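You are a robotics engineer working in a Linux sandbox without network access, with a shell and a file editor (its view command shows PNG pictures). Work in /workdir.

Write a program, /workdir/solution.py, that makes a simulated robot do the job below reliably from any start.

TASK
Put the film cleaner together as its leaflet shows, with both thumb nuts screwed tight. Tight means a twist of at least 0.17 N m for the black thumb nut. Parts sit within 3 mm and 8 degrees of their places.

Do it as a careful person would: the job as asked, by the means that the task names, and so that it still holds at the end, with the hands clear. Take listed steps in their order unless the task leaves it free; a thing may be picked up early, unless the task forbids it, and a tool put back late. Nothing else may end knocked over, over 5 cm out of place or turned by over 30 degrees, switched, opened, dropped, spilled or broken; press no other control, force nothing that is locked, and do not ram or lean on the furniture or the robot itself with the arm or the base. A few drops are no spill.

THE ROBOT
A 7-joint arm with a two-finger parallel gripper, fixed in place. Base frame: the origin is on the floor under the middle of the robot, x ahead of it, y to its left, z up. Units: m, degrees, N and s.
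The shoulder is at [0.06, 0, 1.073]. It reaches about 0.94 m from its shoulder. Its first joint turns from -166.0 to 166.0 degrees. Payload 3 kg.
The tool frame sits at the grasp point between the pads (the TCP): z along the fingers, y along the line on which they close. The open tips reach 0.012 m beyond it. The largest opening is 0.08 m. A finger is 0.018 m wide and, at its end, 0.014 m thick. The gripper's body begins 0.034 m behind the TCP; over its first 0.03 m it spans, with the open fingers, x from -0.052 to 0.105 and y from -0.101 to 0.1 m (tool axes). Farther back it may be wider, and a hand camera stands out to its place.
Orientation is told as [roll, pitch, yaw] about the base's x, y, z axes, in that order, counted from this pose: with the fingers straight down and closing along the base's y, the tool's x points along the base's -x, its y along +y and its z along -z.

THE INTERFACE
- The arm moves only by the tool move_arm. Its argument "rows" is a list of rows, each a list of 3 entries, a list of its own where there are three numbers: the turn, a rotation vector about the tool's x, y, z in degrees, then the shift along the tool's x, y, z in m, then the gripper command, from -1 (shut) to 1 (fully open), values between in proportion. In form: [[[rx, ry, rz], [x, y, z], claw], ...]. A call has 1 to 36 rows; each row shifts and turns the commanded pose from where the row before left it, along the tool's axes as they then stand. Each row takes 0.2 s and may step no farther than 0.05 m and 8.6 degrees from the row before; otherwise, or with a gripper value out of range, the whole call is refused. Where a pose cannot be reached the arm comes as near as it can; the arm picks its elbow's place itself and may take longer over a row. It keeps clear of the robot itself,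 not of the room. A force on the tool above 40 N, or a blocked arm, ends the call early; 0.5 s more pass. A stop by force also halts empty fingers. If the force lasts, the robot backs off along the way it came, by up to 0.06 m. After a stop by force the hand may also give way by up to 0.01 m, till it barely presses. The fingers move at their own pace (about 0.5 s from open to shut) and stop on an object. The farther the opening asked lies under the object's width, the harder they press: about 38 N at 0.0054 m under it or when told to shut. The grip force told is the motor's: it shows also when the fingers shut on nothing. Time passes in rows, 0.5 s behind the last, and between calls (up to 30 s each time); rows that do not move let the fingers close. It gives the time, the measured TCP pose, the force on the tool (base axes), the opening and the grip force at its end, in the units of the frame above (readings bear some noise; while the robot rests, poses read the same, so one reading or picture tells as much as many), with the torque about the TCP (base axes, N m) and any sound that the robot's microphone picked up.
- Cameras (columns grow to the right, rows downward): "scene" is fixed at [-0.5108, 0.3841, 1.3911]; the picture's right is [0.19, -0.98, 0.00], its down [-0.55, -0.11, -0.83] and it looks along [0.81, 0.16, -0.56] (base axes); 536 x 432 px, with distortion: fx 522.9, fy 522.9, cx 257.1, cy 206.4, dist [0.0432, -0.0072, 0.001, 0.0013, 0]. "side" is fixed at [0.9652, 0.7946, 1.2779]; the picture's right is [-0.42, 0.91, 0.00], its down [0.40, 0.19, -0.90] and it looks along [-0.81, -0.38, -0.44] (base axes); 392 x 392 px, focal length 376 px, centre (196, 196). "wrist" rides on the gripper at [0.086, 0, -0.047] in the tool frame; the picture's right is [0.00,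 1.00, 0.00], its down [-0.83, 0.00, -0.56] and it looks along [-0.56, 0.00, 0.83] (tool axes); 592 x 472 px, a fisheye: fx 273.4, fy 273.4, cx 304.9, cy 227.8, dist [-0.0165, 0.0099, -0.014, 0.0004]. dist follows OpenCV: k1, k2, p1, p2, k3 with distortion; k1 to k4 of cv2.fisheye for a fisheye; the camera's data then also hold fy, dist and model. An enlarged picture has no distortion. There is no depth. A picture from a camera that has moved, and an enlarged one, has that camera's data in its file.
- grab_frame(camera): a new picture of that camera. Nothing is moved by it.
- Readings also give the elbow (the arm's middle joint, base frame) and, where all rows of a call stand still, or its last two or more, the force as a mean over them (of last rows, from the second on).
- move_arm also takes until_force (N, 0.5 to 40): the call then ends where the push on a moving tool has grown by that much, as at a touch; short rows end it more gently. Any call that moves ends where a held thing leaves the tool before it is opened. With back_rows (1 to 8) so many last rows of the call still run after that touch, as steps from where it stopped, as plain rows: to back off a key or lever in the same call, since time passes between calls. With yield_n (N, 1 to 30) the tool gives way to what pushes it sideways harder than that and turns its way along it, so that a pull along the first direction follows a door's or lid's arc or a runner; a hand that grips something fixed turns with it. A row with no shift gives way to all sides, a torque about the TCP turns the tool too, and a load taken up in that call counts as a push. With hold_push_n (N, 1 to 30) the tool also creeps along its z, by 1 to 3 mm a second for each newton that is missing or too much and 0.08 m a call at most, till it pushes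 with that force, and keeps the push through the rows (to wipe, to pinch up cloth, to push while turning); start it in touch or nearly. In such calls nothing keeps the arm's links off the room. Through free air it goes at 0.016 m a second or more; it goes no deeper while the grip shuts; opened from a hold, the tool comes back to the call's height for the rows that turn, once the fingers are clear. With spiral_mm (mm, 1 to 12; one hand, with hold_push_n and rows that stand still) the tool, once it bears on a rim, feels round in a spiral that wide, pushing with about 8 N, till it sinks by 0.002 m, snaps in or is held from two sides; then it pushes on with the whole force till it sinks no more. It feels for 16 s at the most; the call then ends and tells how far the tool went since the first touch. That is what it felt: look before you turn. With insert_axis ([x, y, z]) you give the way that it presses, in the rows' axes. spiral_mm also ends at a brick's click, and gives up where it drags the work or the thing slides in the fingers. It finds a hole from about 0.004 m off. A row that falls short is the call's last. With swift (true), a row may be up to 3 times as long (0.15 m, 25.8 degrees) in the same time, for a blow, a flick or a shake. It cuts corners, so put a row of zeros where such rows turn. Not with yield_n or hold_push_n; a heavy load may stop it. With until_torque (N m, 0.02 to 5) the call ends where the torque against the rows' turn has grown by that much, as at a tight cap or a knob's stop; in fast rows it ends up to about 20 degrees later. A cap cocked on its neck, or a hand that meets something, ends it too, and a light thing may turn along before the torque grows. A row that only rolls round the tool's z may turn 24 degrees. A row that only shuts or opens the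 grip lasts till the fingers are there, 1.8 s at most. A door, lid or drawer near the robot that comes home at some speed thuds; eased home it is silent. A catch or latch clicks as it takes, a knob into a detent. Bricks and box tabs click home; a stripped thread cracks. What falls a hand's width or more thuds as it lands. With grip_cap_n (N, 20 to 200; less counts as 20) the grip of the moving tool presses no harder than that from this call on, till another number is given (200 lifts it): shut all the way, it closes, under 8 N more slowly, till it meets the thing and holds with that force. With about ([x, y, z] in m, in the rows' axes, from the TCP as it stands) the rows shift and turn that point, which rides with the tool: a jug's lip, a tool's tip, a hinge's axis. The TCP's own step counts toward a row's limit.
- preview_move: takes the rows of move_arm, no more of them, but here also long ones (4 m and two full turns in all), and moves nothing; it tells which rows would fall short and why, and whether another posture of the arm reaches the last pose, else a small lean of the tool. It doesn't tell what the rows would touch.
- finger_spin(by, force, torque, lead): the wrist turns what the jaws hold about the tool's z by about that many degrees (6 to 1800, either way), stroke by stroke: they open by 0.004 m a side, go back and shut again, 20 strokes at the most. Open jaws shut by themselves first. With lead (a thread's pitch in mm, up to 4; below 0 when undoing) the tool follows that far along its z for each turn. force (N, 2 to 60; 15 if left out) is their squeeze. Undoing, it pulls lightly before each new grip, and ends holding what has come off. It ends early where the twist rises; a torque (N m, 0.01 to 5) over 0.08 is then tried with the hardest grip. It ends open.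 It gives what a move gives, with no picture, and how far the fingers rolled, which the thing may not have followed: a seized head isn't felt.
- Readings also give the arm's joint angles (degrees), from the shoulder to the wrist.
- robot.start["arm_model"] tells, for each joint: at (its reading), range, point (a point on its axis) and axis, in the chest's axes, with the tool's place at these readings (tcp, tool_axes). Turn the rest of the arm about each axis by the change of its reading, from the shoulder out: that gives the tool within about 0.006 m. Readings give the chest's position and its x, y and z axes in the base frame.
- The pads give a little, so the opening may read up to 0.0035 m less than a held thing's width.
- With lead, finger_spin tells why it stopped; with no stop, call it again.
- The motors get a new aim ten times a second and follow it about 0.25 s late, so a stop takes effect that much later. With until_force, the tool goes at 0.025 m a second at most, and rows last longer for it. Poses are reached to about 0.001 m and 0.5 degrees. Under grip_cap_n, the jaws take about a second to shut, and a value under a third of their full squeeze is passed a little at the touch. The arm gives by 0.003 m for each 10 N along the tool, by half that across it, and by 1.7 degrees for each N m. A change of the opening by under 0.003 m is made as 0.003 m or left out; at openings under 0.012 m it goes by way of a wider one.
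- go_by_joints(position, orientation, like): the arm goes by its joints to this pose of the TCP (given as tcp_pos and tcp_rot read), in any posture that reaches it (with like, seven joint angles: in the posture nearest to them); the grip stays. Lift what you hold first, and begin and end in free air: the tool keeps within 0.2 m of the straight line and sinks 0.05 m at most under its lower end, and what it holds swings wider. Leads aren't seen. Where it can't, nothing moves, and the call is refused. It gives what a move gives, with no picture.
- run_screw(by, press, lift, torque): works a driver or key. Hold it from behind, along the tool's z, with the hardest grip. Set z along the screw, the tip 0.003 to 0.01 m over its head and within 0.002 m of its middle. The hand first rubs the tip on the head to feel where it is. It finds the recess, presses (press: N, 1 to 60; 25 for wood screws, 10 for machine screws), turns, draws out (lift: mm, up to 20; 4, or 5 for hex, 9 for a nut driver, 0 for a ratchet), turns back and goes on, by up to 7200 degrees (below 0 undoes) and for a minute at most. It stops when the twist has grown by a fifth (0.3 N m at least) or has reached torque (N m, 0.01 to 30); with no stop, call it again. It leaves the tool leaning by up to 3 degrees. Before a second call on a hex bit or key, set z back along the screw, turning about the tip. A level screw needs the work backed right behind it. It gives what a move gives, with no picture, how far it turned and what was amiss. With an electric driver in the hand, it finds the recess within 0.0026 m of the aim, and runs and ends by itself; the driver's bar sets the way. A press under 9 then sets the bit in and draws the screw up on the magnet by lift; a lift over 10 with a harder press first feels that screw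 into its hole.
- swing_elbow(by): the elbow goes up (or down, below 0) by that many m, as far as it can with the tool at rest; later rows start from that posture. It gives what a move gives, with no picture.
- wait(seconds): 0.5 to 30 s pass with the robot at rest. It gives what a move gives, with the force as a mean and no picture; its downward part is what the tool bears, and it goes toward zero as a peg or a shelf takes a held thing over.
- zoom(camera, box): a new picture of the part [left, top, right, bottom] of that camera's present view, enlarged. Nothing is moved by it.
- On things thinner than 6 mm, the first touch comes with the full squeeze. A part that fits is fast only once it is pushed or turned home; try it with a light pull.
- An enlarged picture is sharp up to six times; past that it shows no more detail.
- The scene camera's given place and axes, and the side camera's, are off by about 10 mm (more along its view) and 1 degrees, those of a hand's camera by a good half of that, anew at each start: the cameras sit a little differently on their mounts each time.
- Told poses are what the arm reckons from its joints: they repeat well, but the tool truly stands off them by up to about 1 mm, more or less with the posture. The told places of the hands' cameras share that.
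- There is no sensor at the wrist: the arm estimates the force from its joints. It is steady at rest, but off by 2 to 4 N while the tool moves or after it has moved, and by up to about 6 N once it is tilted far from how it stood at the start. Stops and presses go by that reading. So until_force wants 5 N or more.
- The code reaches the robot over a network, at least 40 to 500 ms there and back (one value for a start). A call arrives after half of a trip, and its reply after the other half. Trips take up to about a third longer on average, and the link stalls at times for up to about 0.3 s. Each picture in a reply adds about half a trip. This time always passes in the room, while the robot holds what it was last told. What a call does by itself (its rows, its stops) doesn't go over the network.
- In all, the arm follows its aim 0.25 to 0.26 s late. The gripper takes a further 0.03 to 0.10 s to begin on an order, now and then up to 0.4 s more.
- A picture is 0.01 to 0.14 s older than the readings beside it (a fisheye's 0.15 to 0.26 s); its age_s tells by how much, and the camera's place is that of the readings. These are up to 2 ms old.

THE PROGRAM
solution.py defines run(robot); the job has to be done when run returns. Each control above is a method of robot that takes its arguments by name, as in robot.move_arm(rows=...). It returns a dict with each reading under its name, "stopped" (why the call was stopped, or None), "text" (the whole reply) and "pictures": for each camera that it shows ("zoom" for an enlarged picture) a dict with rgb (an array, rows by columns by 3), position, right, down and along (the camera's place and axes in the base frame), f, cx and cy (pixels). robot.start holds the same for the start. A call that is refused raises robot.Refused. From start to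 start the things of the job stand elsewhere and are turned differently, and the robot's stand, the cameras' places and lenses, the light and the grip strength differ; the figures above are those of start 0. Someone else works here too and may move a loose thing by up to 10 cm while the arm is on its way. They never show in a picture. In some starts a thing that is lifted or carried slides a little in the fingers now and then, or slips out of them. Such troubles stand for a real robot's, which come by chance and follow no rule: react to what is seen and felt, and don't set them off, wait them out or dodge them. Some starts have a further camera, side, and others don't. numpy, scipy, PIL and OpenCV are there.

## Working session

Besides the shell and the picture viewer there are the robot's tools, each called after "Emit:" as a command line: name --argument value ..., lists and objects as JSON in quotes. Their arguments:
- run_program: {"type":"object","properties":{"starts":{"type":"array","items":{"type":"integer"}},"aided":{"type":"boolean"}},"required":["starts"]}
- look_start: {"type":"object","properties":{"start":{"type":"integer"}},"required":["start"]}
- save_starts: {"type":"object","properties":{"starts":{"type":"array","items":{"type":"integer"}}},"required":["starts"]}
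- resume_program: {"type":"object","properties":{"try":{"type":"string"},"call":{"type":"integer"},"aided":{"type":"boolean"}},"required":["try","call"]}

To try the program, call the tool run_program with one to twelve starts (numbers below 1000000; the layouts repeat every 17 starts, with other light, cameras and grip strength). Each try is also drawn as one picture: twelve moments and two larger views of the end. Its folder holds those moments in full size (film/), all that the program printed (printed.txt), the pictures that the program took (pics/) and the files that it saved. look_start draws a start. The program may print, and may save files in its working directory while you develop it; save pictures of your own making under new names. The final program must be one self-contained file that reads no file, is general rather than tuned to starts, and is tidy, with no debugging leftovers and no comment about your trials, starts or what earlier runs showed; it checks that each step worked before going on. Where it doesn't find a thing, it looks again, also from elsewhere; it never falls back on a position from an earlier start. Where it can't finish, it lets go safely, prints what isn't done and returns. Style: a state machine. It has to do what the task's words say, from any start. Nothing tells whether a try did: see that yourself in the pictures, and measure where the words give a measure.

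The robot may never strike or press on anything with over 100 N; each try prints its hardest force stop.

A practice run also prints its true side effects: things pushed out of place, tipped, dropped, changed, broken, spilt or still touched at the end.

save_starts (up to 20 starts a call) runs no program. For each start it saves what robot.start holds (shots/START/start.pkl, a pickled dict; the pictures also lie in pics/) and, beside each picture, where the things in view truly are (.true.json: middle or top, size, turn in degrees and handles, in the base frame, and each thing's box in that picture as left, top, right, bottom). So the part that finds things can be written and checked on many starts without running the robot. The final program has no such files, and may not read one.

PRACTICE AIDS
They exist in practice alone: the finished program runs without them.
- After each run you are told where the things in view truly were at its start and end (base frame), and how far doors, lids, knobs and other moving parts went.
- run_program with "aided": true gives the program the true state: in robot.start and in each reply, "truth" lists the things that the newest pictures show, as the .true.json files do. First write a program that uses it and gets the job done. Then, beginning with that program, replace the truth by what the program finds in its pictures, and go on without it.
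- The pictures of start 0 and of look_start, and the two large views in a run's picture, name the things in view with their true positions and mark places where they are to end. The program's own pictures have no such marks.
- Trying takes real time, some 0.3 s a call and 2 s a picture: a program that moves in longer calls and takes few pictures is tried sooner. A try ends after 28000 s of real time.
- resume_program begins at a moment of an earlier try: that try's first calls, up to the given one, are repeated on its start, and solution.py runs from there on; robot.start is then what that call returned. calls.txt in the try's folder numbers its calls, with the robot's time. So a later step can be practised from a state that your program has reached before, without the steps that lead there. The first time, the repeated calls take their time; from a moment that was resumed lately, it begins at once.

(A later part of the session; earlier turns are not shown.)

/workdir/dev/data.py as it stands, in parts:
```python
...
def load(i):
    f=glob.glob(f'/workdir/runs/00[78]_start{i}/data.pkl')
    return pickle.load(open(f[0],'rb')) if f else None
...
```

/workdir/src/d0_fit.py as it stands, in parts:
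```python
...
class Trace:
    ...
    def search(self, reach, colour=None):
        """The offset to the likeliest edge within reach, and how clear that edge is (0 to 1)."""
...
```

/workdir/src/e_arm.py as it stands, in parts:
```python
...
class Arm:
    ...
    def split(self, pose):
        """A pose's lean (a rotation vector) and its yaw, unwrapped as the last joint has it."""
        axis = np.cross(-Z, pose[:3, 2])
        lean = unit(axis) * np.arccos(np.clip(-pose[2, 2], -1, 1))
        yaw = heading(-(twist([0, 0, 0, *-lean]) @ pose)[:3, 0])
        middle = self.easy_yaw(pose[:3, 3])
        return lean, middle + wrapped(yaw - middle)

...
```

Emit:
run_program --starts '[51,52,54,57,59,60,62,63,65,66,67]' --aided true

```text
start 51: the program ran to its end; ended at 138 s after 79 calls; force stops 0; side effects: none; picture: runs/027_start51/film.png
truly, at the start (base frame, m): white adhesive roll middle [0.416, 0.41, 0.753], turned 164.0 degrees; blue tacky roll middle [0.206, 0.491, 0.751], turned 61.0 degrees; blue tacky roll middle [0.046, 0.614, 0.751], turned -174.0 degrees; white adhesive roll middle [0.263, 0.729, 0.753], turned 165.0 degrees; red pressure block middle [0.132, 0.715, 0.752], turned -130.0 degrees; red pressure block middle [0.411, 0.763, 0.752], turned -79.0 degrees; yellow bridge middle [0.104, 0.648, 0.744], turned 8.0 degrees; black thumb nut middle [0.242, 0.405, 0.747], turned -66.0 degrees; black thumb nut middle [0.367, 0.694, 0.747], turned 90.0 degrees; purple blade fuse middle [-0.135, 0.414, 0.755], turned 0.0 degrees; purple blade fuse middle [-0.135, 0.448, 0.755], turned 0.0 degrees; purple blade fuse middle [-0.135, 0.482, 0.755], turned 0.0 degrees; brass thumb nut middle [-0.225, 0.41, 0.747],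 turned 0.0 degrees; purple blade fuse middle [-0.135, 0.516, 0.755], turned 0.0 degrees; brass thumb nut middle [-0.295, 0.41, 0.747], turned 0.0 degrees; green driver card middle [-0.122, 0.571, 0.766], turned 0.0 degrees
truly, at the end (base frame, m): white adhesive roll middle [0.416, 0.41, 0.753], turned 164.0 degrees; blue tacky roll middle [0.206, 0.491, 0.751], turned 61.0 degrees; blue tacky roll middle [0.046, 0.614, 0.751], turned -174.0 degrees; white adhesive roll middle [0.263, 0.729, 0.753], turned 165.0 degrees; red pressure block middle [0.132, 0.715, 0.752], turned -130.0 degrees; red pressure block middle [0.411, 0.763, 0.752], turned -79.0 degrees; yellow bridge middle [0.104, 0.648, 0.744], turned 8.0 degrees; black thumb nut middle [0.242, 0.405, 0.747], turned -66.0 degrees; black thumb nut middle [0.367, 0.694, 0.747], turned 90.0 degrees
calibrate: it found no way there; nothing moved
find frame: the arm stopped: it fell short
calibrate: it found no way there; nothing moved
calibrate: it found no way there; nothing moved
calibrate: it found no way there; nothing moved
find frame: the arm stopped: it fell short
find frame: the arm stopped: it fell short
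calibrate: it found no way there; nothing moved
calibrate: it found no way there; nothing moved
find frame: the arm stopped: it fell short
calibrate: it found no way there; nothing moved
calibrate: it found no way there; nothing moved
find frame: the arm stopped: it fell short
find frame: the arm stopped: it fell short
calibrate: it found no way there; nothing moved
Not done: white roll, blue roll, blue roll, white roll, pressure block, pressure block, bridge, thumb nut, thumb nut

start 52: the program ran to its end; ended at 1402 s after 516 calls; force stops 0; side effects: none; picture: runs/027_start52/film.png
truly, at the start (base frame, m): white adhesive roll middle [0.51, 0.451, 0.762], turned 0.0 degrees; blue tacky roll middle [0.569, 0.294, 0.751], turned 1.0 degrees; blue tacky roll middle [0.231, 0.546, 0.751], turned -37.0 degrees; white adhesive roll middle [0.398, 0.594, 0.753], turned -134.0 degrees; red pressure block middle [0.422, 0.504, 0.752], turned -171.0 degrees; red pressure block middle [0.651, 0.594, 0.752], turned 108.0 degrees; yellow bridge middle [0.234, 0.582, 0.744], turned 145.0 degrees; black thumb nut middle [0.513, 0.604, 0.747], turned -78.0 degrees; black thumb nut middle [0.414, 0.362, 0.747], turned 135.0 degrees
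truly, at the end (base frame, m): white adhesive roll middle [0.3, 0.46, 0.84], turned 0.0 degrees; blue tacky roll middle [0.299, 0.46, 0.794], turned 0.0 degrees; blue tacky roll middle [0.3, 0.46, 0.816], turned -180.0 degrees; white adhesive roll middle [0.3, 0.46, 0.77], turned 0.0 degrees; red pressure block middle [0.362, 0.461, 0.856], turned -179.0 degrees; red pressure block middle [0.238, 0.461, 0.856], turned 0.0 degrees; yellow bridge middle [0.301, 0.46, 0.873], turned 180.0 degrees; black thumb nut middle [0.212, 0.46, 0.885], turned -67.0 degrees; black thumb nut middle [0.388, 0.46, 0.885], turned -120.0 degrees; green driver card middle [0.078, 0.471, 0.766], turned 0.0 degrees; green driver card middle [0.078, 0.505, 0.766], turned 0.0 degrees; purple blade fuse middle [0.065, 0.382, 0.755], turned 0.0 degrees; purple blade fuse middle [0.065, 0.416, 0.755], turned 0.0 degrees; purple blade fuse middle [0.065, 0.348, 0.755], turned 0.0 degrees; film cleaner leaflet middle [0.38, 0.769, 0.873], turned 0.0 degrees; blue pattern card middle [0.078, 0.539, 0.766], turned 0.0 degrees
The film cleaner is put together, and both thumb nuts are tight.

start 54: the program ran to its end; ended at 1220 s after 496 calls; force stops 0; side effects: none; picture: runs/027_start54/film.png
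truly, at the start (base frame, m): white adhesive roll middle [0.121, 0.556, 0.753], turned -168.0 degrees; blue tacky roll middle [0.515, 0.411, 0.751], turned 38.0 degrees; blue tacky roll middle [0.221, 0.627, 0.751], turned 177.0 degrees; white adhesive roll middle [0.109, 0.445, 0.763], turned 91.0 degrees; red pressure block middle [0.477, 0.58, 0.752], turned 175.0 degrees; red pressure block middle [0.363, 0.351, 0.752], turned 174.0 degrees; yellow bridge middle [0.067, 0.575, 0.744], turned -158.0 degrees; black thumb nut middle [0.382, 0.587, 0.747], turned 167.0 degrees; black thumb nut middle [0.222, 0.516, 0.747], turned 164.0 degrees; green driver card middle [-0.122, 0.471, 0.766], turned 0.0 degrees; green driver card middle [-0.122, 0.505, 0.766], turned 0.0 degrees; blue pattern card middle [-0.122, 0.539, 0.766], turned 0.0 degrees; purple blade fuse middle [-0.135, 0.416, 0.755], turned 0.0 degrees; purple blade fuse middle [-0.135, 0.382, 0.755], turned 0.0 degrees; green driver card middle [-0.122, 0.573, 0.766], turned 0.0 degrees; purple blade fuse middle [-0.135, 0.348, 0.755], turned 0.0 degrees
truly, at the end (base frame, m): white adhesive roll middle [0.1, 0.46, 0.84], turned -180.0 degrees; blue tacky roll middle [0.101, 0.46, 0.794], turned 0.0 degrees; blue tacky roll middle [0.1, 0.46, 0.816], turned 180.0 degrees; white adhesive roll middle [0.099, 0.46, 0.77], turned 180.0 degrees; red pressure block middle [0.161, 0.459, 0.856], turned 180.0 degrees; red pressure block middle [0.039, 0.459, 0.856], turned 0.0 degrees; yellow bridge middle [0.1, 0.46, 0.873], turned -180.0 degrees; black thumb nut middle [0.012, 0.46, 0.885], turned -157.0 degrees; black thumb nut middle [0.188, 0.46, 0.885], turned -110.0 degrees; purple blade fuse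 middle [-0.135, 0.348, 0.755], turned 0.0 degrees; purple blade fuse middle [-0.135, 0.382, 0.755], turned 0.0 degrees; purple blade fuse middle [-0.135, 0.314, 0.755], turned 0.0 degrees; green driver card middle [-0.122, 0.471, 0.766], turned 0.0 degrees; purple blade fuse middle [-0.135, 0.416, 0.755], turned 0.0 degrees; green driver card middle [-0.122, 0.505, 0.766], turned 0.0 degrees; blue pattern card middle [-0.122, 0.539, 0.766], turned 0.0 degrees
approach: the thumb nut is not where it was
The film cleaner is put together, and both thumb nuts are tight.

start 57: the program ran to its end; ended at 1300 s after 511 calls; force stops 0; side effects: none; picture: runs/027_start57/film.png
truly, at the start (base frame, m): white adhesive roll middle [0.487, 0.72, 0.753], turned -75.0 degrees; blue tacky roll middle [0.328, 0.502, 0.751], turned -20.0 degrees; blue tacky roll middle [0.107, 0.647, 0.761], turned -148.0 degrees; white adhesive roll middle [0.31, 0.697, 0.762], turned 0.0 degrees; red pressure block middle [0.273, 0.754, 0.752], turned -134.0 degrees; red pressure block middle [0.426, 0.501, 0.752], turned 176.0 degrees; yellow bridge middle [0.051, 0.747, 0.744], turned 175.0 degrees; black thumb nut middle [0.484, 0.58, 0.747], turned -160.0 degrees; black thumb nut middle [0.14, 0.452, 0.747], turned 33.0 degrees; purple blade fuse middle [-0.135, 0.464, 0.755], turned 0.0 degrees; purple blade fuse middle [-0.135, 0.498, 0.755], turned 0.0 degrees; purple blade fuse middle [-0.135, 0.532, 0.755], turned 0.0 degrees; green driver card middle [-0.122, 0.621, 0.766], turned 0.0 degrees; purple blade fuse middle [-0.135, 0.566, 0.755], turned 0.0 degrees; green driver card middle [-0.122, 0.655, 0.766], turned 0.0 degrees; brass thumb nut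 middle [-0.225, 0.46, 0.747], turned 0.0 degrees
truly, at the end (base frame, m): white adhesive roll middle [0.099, 0.61, 0.84], turned 0.0 degrees; blue tacky roll middle [0.101, 0.61, 0.794], turned 0.0 degrees; blue tacky roll middle [0.1, 0.61, 0.816], turned 0.0 degrees; white adhesive roll middle [0.099, 0.61, 0.77], turned -180.0 degrees; red pressure block middle [0.038, 0.609, 0.856], turned 0.0 degrees; red pressure block middle [0.162, 0.609, 0.856], turned -180.0 degrees; yellow bridge middle [0.1, 0.61, 0.873], turned -180.0 degrees; black thumb nut middle [0.012, 0.61, 0.885], turned 81.0 degrees; black thumb nut middle [0.188, 0.61, 0.885], turned -124.0 degrees; film cleaner leaflet middle [0.18, 0.919, 0.873], turned 0.0 degrees; green driver card middle [-0.122, 0.723, 0.766], turned 0.0 degrees; green driver card middle [-0.122, 0.757, 0.766], turned 0.0 degrees; blue pattern card middle [-0.122, 0.689, 0.766], turned 0.0 degrees; green driver card middle [-0.122, 0.655, 0.766], turned 0.0 degrees; green driver card middle [-0.122, 0.621, 0.766], turned 0.0 degrees; purple blade fuse middle [-0.135, 0.566, 0.755], turned 0.0 degrees
approach: the blue roll is not where it was
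check seat: the thumb nut is not in its place
The film cleaner is put together, and both thumb nuts are tight.

start 59: the program ran to its end; ended at 1649 s after 752 calls; force stops 0; side effects: none; picture: runs/027_start59/film.png
truly, at the start (base frame, m): white adhesive roll middle [0.644, 0.064, 0.762], turned -45.0 degrees; blue tacky roll middle [0.541, -0.025, 0.751], turned -27.0 degrees; blue tacky roll middle [0.526, 0.355, 0.759], turned 26.0 degrees; white adhesive roll middle [0.716, 0.192, 0.755], turned 89.0 degrees; red pressure block middle [0.593, 0.01, 0.752], turned 90.0 degrees; red pressure block middle [0.654, -0.148, 0.752], turned -20.0 degrees; yellow bridge middle [0.56, 0.33, 0.744], turned -53.0 degrees; black thumb nut middle [0.713, -0.023, 0.747], turned 107.0 degrees; black thumb nut middle [0.918, 0.107, 0.747], turned -16.0 degrees; green driver card middle [0.353, 0.384, 0.766], turned -45.0 degrees; green driver card middle [0.377, 0.408, 0.766], turned -45.0 degrees; blue pattern card middle [0.401, 0.432, 0.766], turned -45.0 degrees; purple blade fuse middle [0.305, 0.354, 0.755], turned -45.0 degrees; purple blade fuse middle [0.281, 0.33, 0.755], turned -45.0 degrees; green driver card middle [0.425, 0.456, 0.766], turned -45.0 degrees; purple blade fuse middle [0.257, 0.306, 0.755], turned -45.0 degrees
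truly, at the end (base frame, m): white adhesive roll middle [0.502, 0.219, 0.77], turned -45.0 degrees; blue tacky roll middle [0.502, 0.22, 0.794], turned -45.0 degrees; blue tacky roll middle [0.502, 0.22, 0.816], turned 135.0 degrees; white adhesive roll middle [0.502, 0.219, 0.84], turned 135.0 degrees; red pressure block middle [0.546, 0.174, 0.856], turned 135.0 degrees; red pressure block middle [0.459, 0.263, 0.856], turned -45.0 degrees; yellow bridge middle [0.502, 0.219, 0.873], turned 135.0 degrees; black thumb nut middle [0.44, 0.281, 0.885], turned -144.0 degrees; black thumb nut middle [0.564, 0.157, 0.885], turned -25.0 degrees; green driver card middle [0.353, 0.384, 0.766], turned -45.0 degrees; purple blade fuse middle [0.281, 0.33, 0.755], turned -45.0 degrees; purple blade fuse middle [0.257, 0.306, 0.755], turned -45.0 degrees; purple blade fuse middle [0.305, 0.354, 0.755], turned -45.0 degrees; purple blade fuse middle [0.233, 0.282, 0.755], turned -45.0 degrees; green driver card middle [0.377, 0.408, 0.766], turned -45.0 degrees; blue pattern card middle [0.401, 0.432, 0.766], turned -45.0 degrees
grip: the arm stopped: stopped in row 7: the held thing left the tool; the commanded pose is now the measured one
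seat: the arm stopped: stopped in row 8: the held thing left the tool; the commanded pose is now the measured one
seat: the arm stopped: stopped in row 9: the held thing left the tool; the commanded pose is now the measured one
seat: the arm stopped: stopped in row 11: the held thing left the tool; the commanded pose is now the measured one
The film cleaner is put together, and both thumb nuts are tight.

start 60: the program ran to its end; ended at 1301 s after 544 calls; force stops 0; side effects: none; picture: runs/027_start60/film.png
truly, at the start (base frame, m): white adhesive roll middle [0.335, 0.422, 0.763], turned 49.0 degrees; blue tacky roll middle [0.362, 0.33, 0.751], turned 53.0 degrees; blue tacky roll middle [0.584, 0.433, 0.751], turned -60.0 degrees; white adhesive roll middle [0.624, 0.205, 0.753], turned 38.0 degrees; red pressure block middle [0.674, 0.321, 0.752], turned -79.0 degrees; red pressure block middle [0.475, 0.572, 0.752], turned 176.0 degrees; yellow bridge middle [0.339, 0.597, 0.744], turned 1.0 degrees; black thumb nut middle [0.47, 0.085, 0.747], turned -166.0 degrees; black thumb nut middle [0.354, 0.226, 0.747], turned 159.0 degrees; purple blade fuse middle [0.056, 0.53, 0.755], turned -45.0 degrees; purple blade fuse middle [0.08, 0.554, 0.755], turned -45.0 degrees; purple blade fuse middle [0.104, 0.578, 0.755], turned -45.0 degrees; purple blade fuse middle [0.128, 0.602, 0.755], turned -45.0 degrees
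truly, at the end (base frame, m): white adhesive roll middle [0.325, 0.466, 0.77], turned 135.0 degrees; blue tacky roll middle [0.326, 0.466, 0.794], turned 135.0 degrees; blue tacky roll middle [0.325, 0.466, 0.816], turned 135.0 degrees; white adhesive roll middle [0.326, 0.467, 0.84], turned 135.0 degrees; red pressure block middle [0.369, 0.422, 0.856], turned -45.0 degrees; red pressure block middle [0.281, 0.51, 0.856], turned 135.0 degrees; yellow bridge middle [0.325, 0.467, 0.873], turned -45.0 degrees; black thumb nut middle [0.263, 0.529, 0.885], turned -120.0 degrees; black thumb nut middle [0.388, 0.404, 0.885], turned 33.0 degrees; blue pattern card middle [0.224, 0.679, 0.766], turned -45.0 degrees; green driver card middle [0.2, 0.655, 0.766], turned -45.0 degrees; green driver card middle [0.248, 0.703, 0.766], turned -45.0 degrees; green driver card middle [0.176, 0.631, 0.766], turned -45.0 degrees; green driver card middle [0.272, 0.727, 0.766], turned -45.0 degrees; purple blade fuse middle [0.128, 0.602, 0.755], turned -45.0 degrees; purple blade fuse middle [0.104, 0.578, 0.755], turned -45.0 degrees
seat: the arm stopped: stopped in row 8: the held thing left the tool; the commanded pose is now the measured one
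seat: the arm stopped: stopped in row 22: the held thing left the tool; the commanded pose is now the measured one
The film cleaner is put together, and both thumb nuts are tight.

start 62: the program ran to its end; ended at 1296 s after 493 calls; force stops 0; side effects: none; picture: runs/027_start62/film.png
truly, at the start (base frame, m): white adhesive roll middle [0.26, 0.451, 0.762], turned 0.0 degrees; blue tacky roll middle [0.263, 0.635, 0.751], turned 25.0 degrees; blue tacky roll middle [0.245, 0.308, 0.751], turned -170.0 degrees; white adhesive roll middle [0.053, 0.535, 0.753], turned 29.0 degrees; red pressure block middle [0.39, 0.374, 0.752], turned 96.0 degrees; red pressure block middle [0.439, 0.592, 0.752], turned 167.0 degrees; yellow bridge middle [0.024, 0.599, 0.744], turned 14.0 degrees; black thumb nut middle [0.411, 0.687, 0.747], turned 46.0 degrees; black thumb nut middle [0.342, 0.333, 0.747], turned -79.0 degrees; green driver card middle [-0.172, 0.505, 0.766], turned 0.0 degrees; blue pattern card middle [-0.172, 0.539, 0.766], turned 0.0 degrees; green driver card middle [-0.172, 0.471, 0.766], turned 0.0 degrees; green driver card middle [-0.172, 0.573, 0.766], turned 0.0 degrees; green driver card middle [-0.172, 0.607, 0.766], turned 0.0 degrees; film cleaner leaflet middle [0.099, 0.764, 0.873], turned 0.0 degrees; purple blade fuse middle [-0.185, 0.416, 0.755], turned 0.0 degrees
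truly, at the end (base frame, m): white adhesive roll middle [0.05, 0.46, 0.77], turned -180.0 degrees; blue tacky roll middle [0.051, 0.46, 0.816], turned 0.0 degrees; blue tacky roll middle [0.051, 0.46, 0.794], turned 180.0 degrees; white adhesive roll middle [0.049, 0.46, 0.84], turned 0.0 degrees; red pressure block middle [-0.012, 0.459, 0.856], turned -180.0 degrees; red pressure block middle [0.112, 0.459, 0.856], turned -180.0 degrees; yellow bridge middle [0.049, 0.46, 0.873], turned 0.0 degrees; black thumb nut middle [0.138, 0.46, 0.885], turned -20.0 degrees; black thumb nut middle [-0.038, 0.46, 0.885], turned -161.0 degrees; green driver card middle [-0.172, 0.471, 0.766], turned 0.0 degrees; purple blade fuse middle [-0.185, 0.382, 0.755], turned 0.0 degrees; purple blade fuse middle [-0.185, 0.348, 0.755], turned 0.0 degrees; purple blade fuse middle [-0.185, 0.416, 0.755], turned 0.0 degrees; purple blade fuse middle [-0.185, 0.314, 0.755], turned 0.0 degrees; green driver card middle [-0.172, 0.505, 0.766], turned 0.0 degrees; blue pattern card middle [-0.172, 0.539, 0.766], turned 0.0 degrees
The film cleaner is put together, and both thumb nuts are tight.

start 63: the program ran to its end; ended at 1342 s after 576 calls; force stops 0; side effects: none; picture: runs/027_start63/film.png
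truly, at the start (base frame, m): white adhesive roll middle [0.26, 0.601, 0.762], turned 0.0 degrees; blue tacky roll middle [0.386, 0.571, 0.754], turned 95.0 degrees; blue tacky roll middle [0.06, 0.469, 0.751], turned 161.0 degrees; white adhesive roll middle [0.152, 0.743, 0.753], turned 123.0 degrees; red pressure block middle [0.414, 0.439, 0.752], turned 110.0 degrees; red pressure block middle [0.417, 0.677, 0.752], turned 36.0 degrees; yellow bridge middle [0.014, 0.743, 0.744], turned -2.0 degrees; black thumb nut middle [0.212, 0.761, 0.747], turned 175.0 degrees; black thumb nut middle [0.362, 0.444, 0.747], turned 44.0 degrees; purple blade fuse middle [-0.185, 0.464, 0.755], turned 0.0 degrees; purple blade fuse middle [-0.185, 0.498, 0.755], turned 0.0 degrees; purple blade fuse middle [-0.185, 0.532, 0.755], turned 0.0 degrees
truly, at the end (base frame, m): white adhesive roll middle [0.05, 0.61, 0.77], turned 0.0 degrees; blue tacky roll middle [0.05, 0.61, 0.816], turned -180.0 degrees; blue tacky roll middle [0.051, 0.61, 0.794], turned 180.0 degrees; white adhesive roll middle [0.049, 0.61, 0.84], turned 180.0 degrees; red pressure block middle [-0.013, 0.611, 0.856], turned 180.0 degrees; red pressure block middle [0.113, 0.611, 0.856], turned 0.0 degrees; yellow bridge middle [0.05, 0.61, 0.873], turned 0.0 degrees; black thumb nut middle [-0.038, 0.61, 0.885], turned -164.0 degrees; black thumb nut middle [0.138, 0.61, 0.885], turned 118.0 degrees; green driver card middle [-0.172, 0.621, 0.766], turned 0.0 degrees; purple blade fuse middle [-0.185, 0.498, 0.755], turned 0.0 degrees; purple blade fuse middle [-0.185, 0.532, 0.755], turned 0.0 degrees; purple blade fuse middle [-0.185, 0.464, 0.755], turned 0.0 degrees; purple blade fuse middle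 [-0.185, 0.566, 0.755], turned 0.0 degrees; green driver card middle [-0.172, 0.655, 0.766], turned 0.0 degrees; blue pattern card middle [-0.172, 0.689, 0.766], turned 0.0 degrees
grip: the arm stopped: stopped in row 5: the held thing left the tool; the commanded pose is now the measured one
seat: the arm stopped: stopped in row 4: the held thing left the tool; the commanded pose is now the measured one
seat: the arm stopped: stopped in row 17: the held thing left the tool; the commanded pose is now the measured one
The film cleaner is put together, and both thumb nuts are tight.

start 65: the program ran to its end; ended at 1122 s after 491 calls; force stops 0; side effects: none; picture: runs/027_start65/film.png
truly, at the start (base frame, m): white adhesive roll middle [0.31, 0.551, 0.762], turned 0.0 degrees; blue tacky roll middle [0.119, 0.729, 0.751], turned 179.0 degrees; blue tacky roll middle [0.218, 0.445, 0.751], turned 12.0 degrees; white adhesive roll middle [0.09, 0.605, 0.762], turned -93.0 degrees; red pressure block middle [0.483, 0.556, 0.752], turned -77.0 degrees; red pressure block middle [0.476, 0.499, 0.752], turned -161.0 degrees; yellow bridge middle [0.04, 0.664, 0.744], turned -161.0 degrees; black thumb nut middle [0.448, 0.441, 0.747], turned 99.0 degrees; black thumb nut middle [0.291, 0.678, 0.747], turned 44.0 degrees
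truly, at the end (base frame, m): white adhesive roll middle [0.099, 0.56, 0.84], turned 0.0 degrees; blue tacky roll middle [0.1, 0.56, 0.816], turned 0.0 degrees; blue tacky roll middle [0.101, 0.56, 0.794], turned 0.0 degrees; white adhesive roll middle [0.1, 0.56, 0.77], turned -180.0 degrees; red pressure block middle [0.038, 0.559, 0.856], turned -1.0 degrees; red pressure block middle [0.162, 0.559, 0.856], turned 0.0 degrees; yellow bridge middle [0.101, 0.56, 0.873], turned 180.0 degrees; black thumb nut middle [0.012, 0.56, 0.885], turned -164.0 degrees; black thumb nut middle [0.188, 0.56, 0.885], turned 70.0 degrees; purple blade fuse middle [-0.135, 0.448, 0.755], turned 0.0 degrees; purple blade fuse middle [-0.135, 0.482, 0.755], turned 0.0 degrees; green driver card middle [-0.122, 0.571, 0.766], turned 0.0 degrees; purple blade fuse middle [-0.135, 0.414, 0.755], turned 0.0 degrees; purple blade fuse middle [-0.135, 0.516, 0.755], turned 0.0 degrees; green driver card middle [-0.122, 0.605, 0.766], turned 0.0 degrees; blue pattern card middle [-0.122, 0.639, 0.766], turned 0.0 degrees
seat: the arm stopped: stopped in row 4: the held thing left the tool; the commanded pose is now the measured one
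The film cleaner is put together, and both thumb nuts are tight.

start 66: the program ran to its end; ended at 1140 s after 467 calls; force stops 0; side effects: none; picture: runs/027_start66/film.png
truly, at the start (base frame, m): white adhesive roll middle [0.045, 0.651, 0.758], turned -60.0 degrees; blue tacky roll middle [0.331, 0.452, 0.753], turned 62.0 degrees; blue tacky roll middle [0.414, 0.707, 0.751], turned 165.0 degrees; white adhesive roll middle [0.43, 0.447, 0.753], turned -92.0 degrees; red pressure block middle [0.499, 0.497, 0.752], turned 93.0 degrees; red pressure block middle [0.471, 0.619, 0.752], turned -154.0 degrees; yellow bridge middle [0.056, 0.702, 0.744], turned 1.0 degrees; black thumb nut middle [0.088, 0.468, 0.747], turned -7.0 degrees; black thumb nut middle [0.398, 0.551, 0.747], turned 108.0 degrees; green driver card middle [-0.122, 0.571, 0.766], turned 0.0 degrees; green driver card middle [-0.122, 0.605, 0.766], turned 0.0 degrees; purple blade fuse middle [-0.135, 0.516, 0.755], turned 0.0 degrees; purple blade fuse middle [-0.135, 0.482, 0.755], turned 0.0 degrees; purple blade fuse middle [-0.135, 0.448, 0.755], turned 0.0 degrees; blue pattern card middle [-0.122, 0.639, 0.766], turned 0.0 degrees; purple blade fuse middle [-0.135, 0.414, 0.755], turned 0.0 degrees
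truly, at the end (base frame, m): white adhesive roll middle [0.1, 0.56, 0.84], turned 0.0 degrees; blue tacky roll middle [0.101, 0.56, 0.794], turned -180.0 degrees; blue tacky roll middle [0.1, 0.561, 0.816], turned -180.0 degrees; white adhesive roll middle [0.1, 0.56, 0.77], turned 0.0 degrees; red pressure block middle [0.037, 0.56, 0.856], turned -180.0 degrees; red pressure block middle [0.162, 0.561, 0.856], turned 0.0 degrees; yellow bridge middle [0.1, 0.559, 0.873], turned 180.0 degrees; black thumb nut middle [0.012, 0.56, 0.885], turned 24.0 degrees; black thumb nut middle [0.188, 0.56, 0.885], turned -141.0 degrees; purple blade fuse middle [-0.135, 0.448, 0.755], turned 0.0 degrees; purple blade fuse middle [-0.135, 0.482, 0.755], turned 0.0 degrees; green driver card middle [-0.122, 0.571, 0.766], turned 0.0 degrees; purple blade fuse middle [-0.135, 0.414, 0.755], turned 0.0 degrees; purple blade fuse middle [-0.135, 0.516, 0.755], turned 0.0 degrees; green driver card middle [-0.122, 0.605, 0.766], turned 0.0 degrees; blue pattern card middle [-0.122, 0.639, 0.766], turned 0.0 degrees
examine: the thumb nut is not where it was
examine: the thumb nut is not where it was
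The film cleaner is put together, and both thumb nuts are tight.

start 67: the program ran to its end; ended at 1009 s after 418 calls; force stops 0; side effects: none; picture: runs/027_start67/film.png
truly, at the start (base frame, m): white adhesive roll middle [0.31, 0.501, 0.762], turned 0.0 degrees; blue tacky roll middle [0.464, 0.435, 0.751], turned 56.0 degrees; blue tacky roll middle [0.126, 0.615, 0.759], turned 161.0 degrees; white adhesive roll middle [0.31, 0.597, 0.762], turned 0.0 degrees; red pressure block middle [0.21, 0.352, 0.752], turned 79.0 degrees; red pressure block middle [0.489, 0.63, 0.752], turned 1.0 degrees; yellow bridge middle [0.052, 0.652, 0.744], turned 153.0 degrees; black thumb nut middle [0.238, 0.662, 0.747], turned 19.0 degrees; black thumb nut middle [0.471, 0.33, 0.747], turned -24.0 degrees; green driver card middle [-0.122, 0.521, 0.766], turned 0.0 degrees; purple blade fuse middle [-0.135, 0.432, 0.755], turned 0.0 degrees; green driver card middle [-0.122, 0.555, 0.766], turned 0.0 degrees; purple blade fuse middle [-0.135, 0.466, 0.755], turned 0.0 degrees; purple blade fuse middle [-0.135, 0.398, 0.755], turned 0.0 degrees; purple blade fuse middle [-0.135, 0.364, 0.755], turned 0.0 degrees; blue pattern card middle [-0.122, 0.589, 0.766], turned 0.0 degrees
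truly, at the end (base frame, m): white adhesive roll middle [0.1, 0.51, 0.84], turned 0.0 degrees; blue tacky roll middle [0.1, 0.51, 0.794], turned 0.0 degrees; blue tacky roll middle [0.101, 0.51, 0.816], turned -180.0 degrees; white adhesive roll middle [0.1, 0.51, 0.77], turned 0.0 degrees; red pressure block middle [0.038, 0.511, 0.856], turned -180.0 degrees; red pressure block middle [0.162, 0.511, 0.856], turned -180.0 degrees; yellow bridge middle [0.1, 0.509, 0.873], turned 180.0 degrees; black thumb nut middle [0.012, 0.51, 0.885], turned 83.0 degrees; black thumb nut middle [0.188, 0.51, 0.885], turned 76.0 degrees; green driver card middle [-0.122, 0.555, 0.766], turned 0.0 degrees; blue pattern card middle [-0.122, 0.589, 0.766], turned 0.0 degrees; green driver card middle [-0.122, 0.521, 0.766], turned 0.0 degrees; green driver card middle [-0.122, 0.623, 0.766], turned 0.0 degrees; green driver card middle [-0.122, 0.657, 0.766], turned 0.0 degrees; purple blade fuse middle [-0.135, 0.466, 0.755], turned 0.0 degrees; purple blade fuse middle [-0.135, 0.432, 0.755], turned 0.0 degrees
The film cleaner is put together, and both thumb nuts are tight.
```

```bash
cd /workdir; head -30 runs/027_start51/log.txt | cut -c1-260; head -30 runs/027_start51/joints.txt; ls runs/027_start51/pics | head -20
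```

```text
[  0     0] FIND_FRAME 0
[  3     0]   spot 0.63 [ 92.0 564.0] 0 0.4s
[  3     0]   spot 0.70 [ 96.0 556.0] 0 0.4s
[  3     0]   spot 0.65 [ 84.0 552.0] 0 0.4s
[  3     0] CALIBRATE 0
[  5     9]   !! Refused('it found no way there; nothing moved')
[  5     9] RECOVER 0
[  5     9] FIND_FRAME 0
[  6    11]   !! Setback('the arm stopped: it fell short')
[  6    11] RECOVER 0
[  6    11] FIND_FRAME 0
[ 10    12]   spot 0.62 [ 92.0 564.0] 0 0.4s
[ 10    12]   spot 0.71 [100.0 552.0] 0 0.4s
[ 10    12]   spot 0.66 [ 88.0 552.0] 0 0.4s
[ 10    12] CALIBRATE 0
[ 13    17]   !! Refused('it found no way there; nothing moved')
[ 13    17] RECOVER 0
[ 13    17] FIND_FRAME 0
[ 17    20]   spot 0.63 [ 92.0 564.0] 0 0.4s
[ 17    20]   spot 0.68 [100.0 556.0] 0 0.4s
[ 17    20]   spot 0.67 [ 88.0 552.0] 0 0.4s
[ 17    20] CALIBRATE 0
[ 20    25]   !! Refused('it found no way there; nothing moved')
[ 20    25] RECOVER 0
[ 20    25] FIND_FRAME 0
[ 24    27]   spot 0.64 [ 88.0 564.0] 0 0.4s
[ 24    27]   spot 0.58 [100.0 556.0] 0 0.5s
[ 24    27]   spot 0.65 [ 84.0 552.0] 0 0.4s
[ 24    27] CALIBRATE 0
[ 27    36]   !! Refused('it found no way there; nothing moved')
4 move_arm [ 63.9 -41.4  44.5 134.4  28.2  79.3  94.6] elbow [ -64.0 -122.9 1349.1] tcp [-141.4  351.2 1141.4] [-0.1  0.0 -0.1]
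5 move_arm [ -6.3 -76.9  66.5 113.0  68.0 105.7 -13.4] elbow [-229.9  108.0 1177.0] tcp [ -34.0  519.8 1102.7] [ 0.0  0.1 68.3]
6 move_arm [ 28.7 -83.4  53.1 132.7  58.5 111.1  39.3] elbow [-242.1  -90.1 1157.9] tcp [-144.4  335.4 1130.6] [ 0.2  0.0 28.5]
7 move_arm [ 19.8 -77.2  52.9 132.1  54.1 107.0  30.1] elbow [-241.9  -39.1 1192.1] tcp [ -64.1  370.0 1141.2] [-0.3  0.1 27.8]
11 move_arm [ 19.9 -77.3  52.9 132.1  54.2 107.0  30.2] elbow [-242.0  -39.0 1191.1] tcp [ -64.5  370.0 1141.0] [-0.2  0.0 27.7]
12 swing_elbow [ 21.8 -75.0  53.1 132.4  52.8 104.8  31.6] elbow [-236.1  -46.9 1203.0] tcp [ -64.6  370.0 1141.0] [-0.2  0.0 27.7]
13 move_arm [ 21.8 -75.0  53.1 132.4  52.8 104.8  31.6] elbow [-236.1  -46.9 1203.0] tcp [ -64.6  370.0 1141.0] [-0.2  0.0 27.7]
14 move_arm [ -0.9 -92.1  50.8 124.5  67.4 123.0  44.6] elbow [-257.1   68.9 1113.3] tcp [ -54.1  414.4 1141.2] [0.0 0.3 4.0]
18 move_arm [ -0.9 -92.2  50.8 124.5  67.4 123.0  44.6] elbow [-257.1   68.9 1113.3] tcp [ -54.2  414.2 1141.2] [0.0 0.3 4.1]
19 swing_elbow [ -0.9 -92.2  50.8 124.5  67.4 123.0  44.6] elbow [-257.1   68.9 1113.3] tcp [ -54.2  414.2 1141.2] [0.0 0.3 4.1]
20 move_arm [ -6.5 -93.3  52.2 123.5  69.8 123.0  21.7] elbow [-248.9  101.1 1104.8] tcp [ -24.7  435.0 1130.1] [-0.1  0.1 23.3]
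21 move_arm [ 19.3 -81.7  58.5 114.5  67.4 114.1  45.5] elbow [-253.2  -35.0 1161.1] tcp [-234.5  397.4 1141.1] [-0.1 -0.4 32.0]
25 move_arm [ 19.3 -81.7  58.5 114.5  67.4 114.1  45.5] elbow [-253.2  -35.0 1161.1] tcp [-234.5  397.3 1141.1] [-0.1 -0.3 32.0]
26 swing_elbow [ 44.2 -39.7  66.1 118.8  35.8  81.7  66.3] elbow [-118.7  -68.9 1337.9] tcp [-234.0  397.2 1141.0] [-0.2 -0.3 32.0]
27 move_arm [ -7.5 -84.2  62.9 118.9  71.0 110.4 -45.8] elbow [-237.9  112.9 1143.0] tcp [  -8.0  494.7 1094.7] [ 0.1 -0.1 94.6]
28 move_arm [ 20.3 -92.0  49.0 133.5  60.8 119.8  19.9] elbow [-260.0  -51.9 1116.1] tcp [-118.3  330.7 1136.1] [ 0.3  0.0 39.6]
29 move_arm [  58.9  -32.9   55.4  125.0   27.0   76.9 -187.2] elbow [ -65.9  -77.8 1364.0] tcp [-207.4  380.0 1139.4] [  0.2  -0.2 -70.1]
30 move_arm [  55.3  -33.9   58.3  123.6   28.8   77.7 -208.8] elbow [ -77.1  -74.8 1360.0] tcp [-214.1  384.2 1139.7] [  0.1  -0.3 -49.2]
31 move_arm [ 14.9 -74.6  61.7 115.2  63.1 107.2  12.8] elbow [-242.8   -5.0 1195.0] tcp [-172.7  439.0 1138.8] [ 0.2 -0.2 58.7]
32 move_arm [  9.5 -79.5  60.0 113.4  67.0 112.1  58.7] elbow [-251.0   20.1 1171.1] tcp [-164.7  450.2 1139.5] [ 0.1  0.0 10.0]
36 move_arm [  9.5 -79.5  60.0 113.4  67.0 112.1  58.6] elbow [-251.0   20.1 1171.1] tcp [-164.7  450.2 1139.5] [ 0.1  0.0 10.1]
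37 move_arm [ -7.0 -78.5  65.4 113.5  68.8 107.4 -15.6] elbow [-230.8  112.0 1169.9] tcp [ -30.4  516.3 1104.3] [ 0.1  0.2 69.4]
38 move_arm [ 16.0 -82.3  54.4 126.3  60.9 112.6  44.8] elbow [-253.2  -20.1 1163.0] tcp [-111.4  389.1 1141.0] [ 0.1  0.0 16.5]
42 move_arm [ 16.1 -82.4  54.4 126.5  60.9 112.6  44.7] elbow [-253.0  -21.0 1162.9] tcp [-111.0  388.4 1140.9] [ 0.1  0.0 16.5]
43 swing_elbow [ 33.3 -59.1  56.7 129.1  45.9  92.4  57.3] elbow [-184.9  -78.9 1273.9] tcp [-110.7  388.4 1140.5] [ 0.0  0.1 16.5]
44 move_arm [  6.9 -86.2  55.0 125.9  64.6 115.1  19.7] elbow [-258.0   30.0 1141.1] tcp [ -71.6  414.1 1129.7] [ 0.0 -0.1 34.4]
45 move_arm [  46.1  -52.1   49.7  134.9   37.3   85.8 -206.6] elbow [-135.8 -113.1 1309.1] tcp [ -93.7  364.4 1140.2] [ -0.1   0.2 -74.4]
46 move_arm [  46.8  -51.6   49.5  135.0   36.9   85.4 -208.6] elbow [-132.0 -113.9 1311.0] tcp [ -94.3  364.1 1140.2] [ -0.1   0.2 -72.0]
47 move_arm [  2.2 -87.4  53.9 122.4  66.0 118.2  13.2] elbow [-256.2   55.1 1136.1] tcp [ -67.4  427.2 1140.1] [-0.2 -0.1 39.6]
48 move_arm [  1.4 -85.6  55.0 121.1  65.9 116.6  54.6] elbow [-253.1   59.9 1144.9] tcp [ -62.9  438.0 1140.5] [ 0.0 -0.3 -1.5]
000_scene.json
000_scene.png
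000_side.json
000_side.png
000_wrist.json
000_wrist.png
001_scene.json
001_scene.png
002_wrist.json
002_wrist.png
003_side.json
003_side.png
010_scene.json
010_scene.png
011_wrist.json
011_wrist.png
012_side.json
012_side.png
019_scene.json
019_scene.png
```

```bash
cd /workdir && for d in runs/027_start*; do echo $d $(grep -o "held.* gap [0-9.]* [0-9.]*" $d/log.txt | head -1 | awk '{print $NF}'); grep -E "borne|spiral|until_torque" $d/log.txt | sed 's/\.0//g; s/  */ /g' | cut -c1-170; done
```

```text
runs/027_start51
runs/027_start52 38.2
[433 1078] borne 0.34 [ -2 -8 -7 -8 -19 -1 6 21 29 27 32]
[502 1363] borne 0.32 [-4 -4 -7 -8 6 -9 16 27 24 26 27]
runs/027_start54 35.7
[379 847] borne 0.34 [ -9 -4 0 -1 -5 -16 6 23 26 35 39]
[483 1196] borne 0.30 [ -9 -7 -8 -13 -17 -21 4 12 11 20 26 26]
runs/027_start57 45.4
[386 909] borne 0.31 [ -6 -5 -10 2 25 -16 9 24 28 14 33 28]
[423 984] borne 0.33 [-1 -4 -4 9 2 15 32 27 57]
[499 1274] borne 0.37 [18 3 1 2 1 -8 5 8 15 8 24 29 17 21 30 26 38 40 67]
runs/027_start59 25.6
[562 1173] borne 0.33 [ 9 5 10 7 4 9 22 47 41 52]
[706 1435] > move_arm {'hold_push_n': 6, 'spiral_mm': 2} stopped in row 6: it sank and bears again, or is held from two sides; the commanded pose is now the measured one 
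[741 1630] borne 0.31 [13 11 5 4 -1 3 14 45 33 37 42]
runs/027_start60 29.2
[462 1009] borne 0.34 [ -5 -3 -14 -8 -9 1 18 26 28 33]
[497 1076] > move_arm {'hold_push_n': 6, 'spiral_mm': 2} stopped in row 6: it sank and bears again, or is held from two sides; the commanded pose is now the measured one 
[532 1278] borne 0.34 [ 1 3 -2 -2 5 4 6 33 45 25 34]
runs/027_start62 36.3
[405 977] borne 0.32 [16 20 11 8 5 26 46 53 59]
[443 1057] > move_arm {'hold_push_n': 6, 'spiral_mm': 2} stopped in row 6: it sank and bears again, or is held from two sides; the commanded pose is now the measured one 
[480 1271] borne 0.34 [13 9 18 22 12 16 16 42 37 40 44 54 59]
runs/027_start63 34.4
[450 817] > move_arm {'hold_push_n': 6, 'spiral_mm': 2} stopped in row 6: it sank and bears again, or is held from two sides; the commanded pose is now the measured one N
[485 1023] borne 0.31 [ -3 -11 -15 -18 -13 -16 -3 4 6 23 18 29]
[523 1095] > move_arm {'hold_push_n': 6, 'spiral_mm': 2} stopped in row 6: it sank and bears again, or is held from two sides; the commanded pose is now the measured one 
[561 1311] borne 0.35 [ -2 -9 -10 -13 4 -14 -5 10 7 9 13 20 32 41]
runs/027_start65 38.2
[405 835] borne 0.34 [ 2 5 1 2 8 0 21 27 26 26 42 52]
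[479 1101] borne 0.31 [11 12 15 10 23 18 23 34 36 35 50 50]
runs/027_start66 43.3
[312 574] > move_arm {'hold_push_n': 6, 'spiral_mm': 2} stopped in row 6: it sank and bears again, or is held from two sides; the commanded pose is now the measured one N
[352 782] borne 0.32 [-18 -16 -11 -11 -5 -7 3 15 11 16 11 3 8 17 26 22]
[419 907] > move_arm {'hold_push_n': 6, 'spiral_mm': 2} stopped in row 6: it sank and bears again, or is held from two sides; the commanded pose is now the measured one N
[453 1116] borne 0.34 [-30 -25 -26 -30 -24 -32 -9 7 11 14]
runs/027_start67 37.1
[333 720] borne 0.32 [ 3 -18 -9 -5 -3 -18 20 29 24 27]
[404 984] borne 0.36 [ -7 -14 -8 1 -6 14 25 21 25 43]
```

```bash
cd /workdir && python3 - <<'E'
import glob,re,ast,numpy as np
np.set_printoptions(precision=0,suppress=True,linewidth=200,floatmode='fixed')
for d in sorted(glob.glob('runs/02[37]_start*')):
    J={int(l.split()[0]):(l.split()[1],np.array([float(v) for v in re.findall(r'-?\d+\.?\d*',l)][1:8])) for l in open(d+'/joints.txt')}
    print(d[5:],'first',J[min(J)][1])
    for l in open(d+'/log.txt'):
        if '> go_by_joints' in l:
            n=int(l[1:4]); k=ast.literal_eval(re.search(r'\{.*\}',l).group(0))
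            prev=J[max(m for m in J if m<n)][1]
            print('    ',n,prev,'like',np.array(k['like']),'got',J[n][1])
E
```

```text
023_start36 first [  5. -25. -44. 130. -18.  70. -29.]
     53 [  5.   1. -66. 118.   0.  61. -45.] like [-62.   1.   0. 118.   0.  62. -45.] got [-20.   1. -42. 118.   0.  62. -46.]
     367 [-22.   0. -50. 118.   0.  62. -45.] like [-72.   1.   0. 118.   0.  62. -45.] got [-22.   1. -50. 118.   1.  62. -45.]
023_start38 first [ 68. -14.   0. 129.   0.  65.  68.]
     97 [ 45.   1.  31. 118.  -0.  61. -45.] like [ 76.   1.  -0. 118.  -0.  61. -45.] got [ 45.   1.  31. 118.  -1.  62. -45.]
     149 [103.   1. -36. 118.   1.  62. -45.] like [ 68.   1.  -0. 118.  -0.  61. -45.] got [104.   1. -36. 118.   1.  62. -45.]
     326 [105.   0. -33. 118.   0.  61. -45.] like [ 72.   1.  -0. 118.  -0.  61. -45.] got [105.   0. -33. 118.   0.  61. -45.]
     361 [ 56.   1.  14. 118.  -0.  61. -45.] like [ 71.   1.  -0. 118.  -0.  61. -45.] got [ 56.   0.  14. 118.  -0.  61. -45.]
     373 [ 55.   1.  24. 118.  -1.  62. -45.] like [ 79.   1.  -0. 118.  -0.  61. -45.] got [ 55.   1.  24. 118.  -0.  62. -45.]
023_start39 first [ 68. -16.   1. 132.   0.  63.  68.]
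     356 [ 92.   1. -54. 118.   1.  61. -46.] like [ 37.   1.   0. 118.   0.  61. -45.] got [ 92.   1. -54. 118.   1.  62. -46.]
     443 [ 43.   1.  32. 118.  -1.  62. -44.] like [ 76.   1.   0. 118.   0.  61. -45.] got [ 43.   1.  32. 118.  -0.  62. -44.]
023_start41 first [ 36. -18.   1. 131.   0.  67.  37.]
     411 [ 92.   0. -12. 118.   0.  61. -45.] like [ 80.   1.  -0. 118.  -0.  61. -45.] got [ 92.   0. -12. 118.   0.  61. -45.]
     423 [ 85.   0.  -5. 118.   0.  62. -46.] like [ 80.   1.  -0. 118.  -0.  61. -45.] got [ 85.   0.  -5. 118.  -0.  62. -45.]
     469 [  3. -21.  88. 117.  23.  66. -62.] like [ 98.   1.  -0. 118.  -0.  61. -45.] got [ 80.   0.  17. 118.  -0.  62. -45.]
023_start44 first [ 78. -13.   2. 127.   0.  66.  80.]
023_start47 first [  8. -22.   1. 140.   0.  62.   9.]
     275 [ 31.   0.   8. 118.  -0.  61. -45.] like [ 39.   1.   0. 118.   0.  61. -45.] got [ 31.   0.   8. 118.  -0.  61. -44.]
     491 [-26.   1.  32. 118.  -0.  62. -45.] like [  6.   1.   0. 118.   0.  61. -45.] got [-26.   1.  32. 118.  -0.  62. -45.]
027_start51 first [ 64. -41.  44. 134.  28.  79.  95.]
027_start52 first [ 48. -20.   0. 133.   0.  67.  48.]
027_start54 first [116.  -7.   1. 125.   0.  62. 118.]
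     42 [122.   1. -41. 118.   1.  62. -45.] like [ 81.   1.   0. 118.   0.  61. -45.] got [122.   1. -41. 118.   0.  61. -46.]
     382 [ 16.   2.  78. 118.  -2.  61. -43.] like [ 94.   1.   0. 118.   0.  61. -45.] got [ 49.   1.  45. 118.  -0.  61. -45.]
027_start57 first [ 49. -18.  52. 121.  16.  71.  94.]
     6 [ 42.   1.  41. 118.  -0.  62. -45.] like [ 84.   0.  -0. 118.  -0.  61. -45.] got [ 42.   1.  41. 118.  -1.  62. -45.]
     56 [ 53.   1.  38. 118.  -1.  62. -44.] like [ 91.   0.  -0. 118.  -0.  61. -45.] got [ 53.   1.  38. 118.  -1.  62. -44.]
027_start59 first [ 54. -16.   0. 134.   0.  63.  54.]
     135 [ 40.   0. -22. 118.   0.  61. -46.] like [ 18.   1.  -0. 118.  -0.  61. -45.] got [ 40.   0. -22. 118.   0.  61. -45.]
     595 [108.  16. -90. 117.  18.  64. -58.] like [ 23.   1.  -0. 118.  -0.  61. -45.] got [ 37.   1. -14. 118.   0.  62. -45.]
     641 [ 36.   0.  -7. 118.   0.  62. -45.] like [ 29.   1.  -0. 118.  -0.  61. -45.] got [ 36.   0.  -7. 118.   0.  61. -45.]
     677 [ 40.   1. -11. 118.  -0.  61. -45.] like [ 29.   1.  -0. 118.  -0.  61. -45.] got [ 40.   0. -11. 118.   0.  61. -45.]
027_start60 first [ 76. -30.   5. 136.   2.  74.  80.]
     323 [-10.  73. 107. 112. -67.  98.  -2.] like [ 64.   1.  -0. 118.  -0.  61. -45.] got [ 56.   1.   8. 118.  -0.  62. -45.]
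     338 [ 47.   1.  36. 118.  -0.  61. -45.] like [ 82.   1.  -0. 118.  -0.  61. -45.] got [ 47.   1.  36. 118.  -0.  61. -45.]
     413 [ 57.   1. -45. 118.   0.  61. -45.] like [ 12.   1.  -0. 118.  -0.  61. -45.] got [ 57.   1. -45. 118.   0.  61. -45.]
027_start62 first [ 19. -20.  73. 122.  21.  65.  82.]
     7 [ 44.   1.  43. 118.  -0.  61. -45.] like [ 87.   1.   0. 118.   0.  61. -45.] got [ 44.   1.  43. 118.  -0.  61. -45.]
     19 [ 27.   1.  65. 118.  -1.  61. -45.] like [ 92.   1.   0. 118.   0.  61. -45.] got [ 50.   1.  42. 118.  -1.  62. -45.]
     309 [ 23.  60. 102. 113. -58.  88.  -6.] like [100.   0.   0. 118.   0.  61. -45.] got [ 89.   0.  11. 118.  -0.  61. -45.]
     408 [  9.   4.  80. 118.  -4.  62. -42.] like [ 88.   0.   0. 118.   0.  61. -45.] got [ 49.   0.  39. 118.  -0.  61. -45.]
     491 [ 40.   1.  42. 118.   0.  61. -45.] like [ 81.   0.   0. 118.   0.  61. -45.] got [ 40.   1.  42. 118.  -1.  61. -44.]
027_start63 first [ 69. -35.  28. 137.  16.  75.  88.]
     489 [ 87.   0.  10. 118.   0.  62. -45.] like [ 98.   1.  -0. 118.  -0.  61. -45.] got [ 87.   1.  11. 118.   0.  62. -45.]
     565 [ 50.   1.  33. 118.  -1.  62. -44.] like [ 84.   1.  -0. 118.  -0.  61. -45.] got [ 50.   1.  33. 118.  -1.  62. -44.]
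027_start65 first [ 74. -28.   8. 136.   4.  72.  80.]
     409 [ 52.   0.  41. 118.  -0.  61. -45.] like [ 94.   1.  -0. 118.  -0.  61. -45.] got [ 52.   0.  41. 118.  -0.  61. -45.]
027_start66 first [112.  -0.   3. 108.   0.  72. 115.]
     356 [ 39.   1.  45. 118.  -0.  61. -45.] like [ 84.   0.  -0. 118.   0.  61. -45.] got [ 39.   1.  45. 118.  -0.  62. -45.]
     457 [ 50.   0.  20. 118.   0.  61. -45.] like [ 70.   0.  -0. 118.   0.  61. -45.] got [ 50.   0.  20. 118.  -0.  61. -45.]
027_start67 first [ 59. -21.  32. 140.  13.  58.  83.]
     337 [ 28.   0.  56. 118.  -0.  61. -45.] like [ 84.   0.  -0. 118.  -0.  61. -45.] got [ 45.   0.  39. 118.  -0.  61. -45.]
     407 [ 13.   1.  53. 118.  -1.  62. -44.] like [ 66.   0.  -0. 118.  -0.  61. -45.] got [ 13.   1.  53. 118.  -1.  61. -44.]
```

```bash
cd /workdir && ls shots | tr '\n' ' '; python3 - <<'E'
import glob,pickle,numpy as np
np.set_printoptions(precision=0,suppress=True,linewidth=200,floatmode='fixed')
for f in sorted(glob.glob('shots/*/start.pkl'),key=lambda f:int(f.split('/')[1])):
    s=pickle.load(open(f,'rb')); p=np.array(s['tcp_pos'])
    print(f.split('/')[1],np.array(s['joint angles']),p*1000,'r',round(np.hypot(p[0]-.06,p[1]),2),'bearing',round(np.degrees(np.arctan2(p[1],p[0]-.06))),np.array(s['tcp_rot']))
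print(s['arm_model']['range'])
E
```

```text
0 1 10 11 12 13 14 15 16 2 3 4 5 6 7 8 9 0 [ 36. -21.   2. 135.   1.  65.  38.] [ 402.  272. 1105.] r 0.44 bearing 38 [0. 0. 0.]
1 [ 12. -36.   1. 147.   0.  69.  12.] [ 411.   77. 1109.] r 0.36 bearing 12 [-0. -0.  0.]
2 [-85. -29.  -1. 150.  -1.  59. -85.] [  86. -378. 1056.] r 0.38 bearing -86 [ 0.  0. -0.]
3 [124.   5.  -7. 108.   1.  67. 118.] [-216.  516. 1098.] r 0.59 bearing 118 [0. 0. 0.]
4 [ 76. -12.  30. 120.   6.  71. 103.] [ -92.  476. 1141.] r 0.5 bearing 108 [0. 0. 0.]
5 [ 10. -37.   2. 146.   1.  72.  11.] [ 404.   73. 1124.] r 0.35 bearing 12 [-0.  0.  0.]
6 [ 71. -35.   1. 152.   1.  63.  72.] [ 169.  340. 1073.] r 0.36 bearing 72 [0. 0. 0.]
7 [ 29. -25.   2. 136.   1.  68.  31.] [ 417.  218. 1123.] r 0.42 bearing 31 [0. 0. 0.]
8 [-12. -24.  -1. 144.  -0.  61. -12.] [ 459.  -91. 1071.] r 0.41 bearing -13 [0. 0. 0.]
9 [ 60.  -8.   1. 118.   0.  70.  60.] [ 314.  449. 1136.] r 0.52 bearing 61 [0. 0. 0.]
10 [ 68. -17.   0. 133.   0.  64.  68.] [ 230.  422. 1095.] r 0.46 bearing 68 [0. 0. 0.]
11 [ 63. -29.  30. 141.  15.  66.  82.] [  22.  408. 1091.] r 0.41 bearing 95 [0. 0. 0.]
12 [ 42. -14.   2. 125.   0.  70.  43.] [ 405.  330. 1138.] r 0.48 bearing 44 [0. 0. 0.]
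13 [ 25. -34.  -4. 153.  -2.  62.  23.] [ 390.  129. 1063.] r 0.35 bearing 21 [0. 0. 0.]
14 [ 50.  -4.   1. 125.   0.  60.  51.] [ 390.  402. 1065.] r 0.52 bearing 51 [-0.  0.  0.]
15 [ 66.  -5.   0. 116.   0.  69.  66.] [ 274.  488. 1128.] r 0.53 bearing 66 [0. 0. 0.]
16 [ 77. -29.   5. 151.   3.  59.  80.] [ 107.  374. 1052.] r 0.38 bearing 83 [0. 0. 0.]
[[-164.0, 164.0], [-99.0, 99.0], [-164.0, 164.0], [6.0, 174.0], [-164.0, 164.0], [-33.0, 179.0], [-209.0, 119.0]]
```

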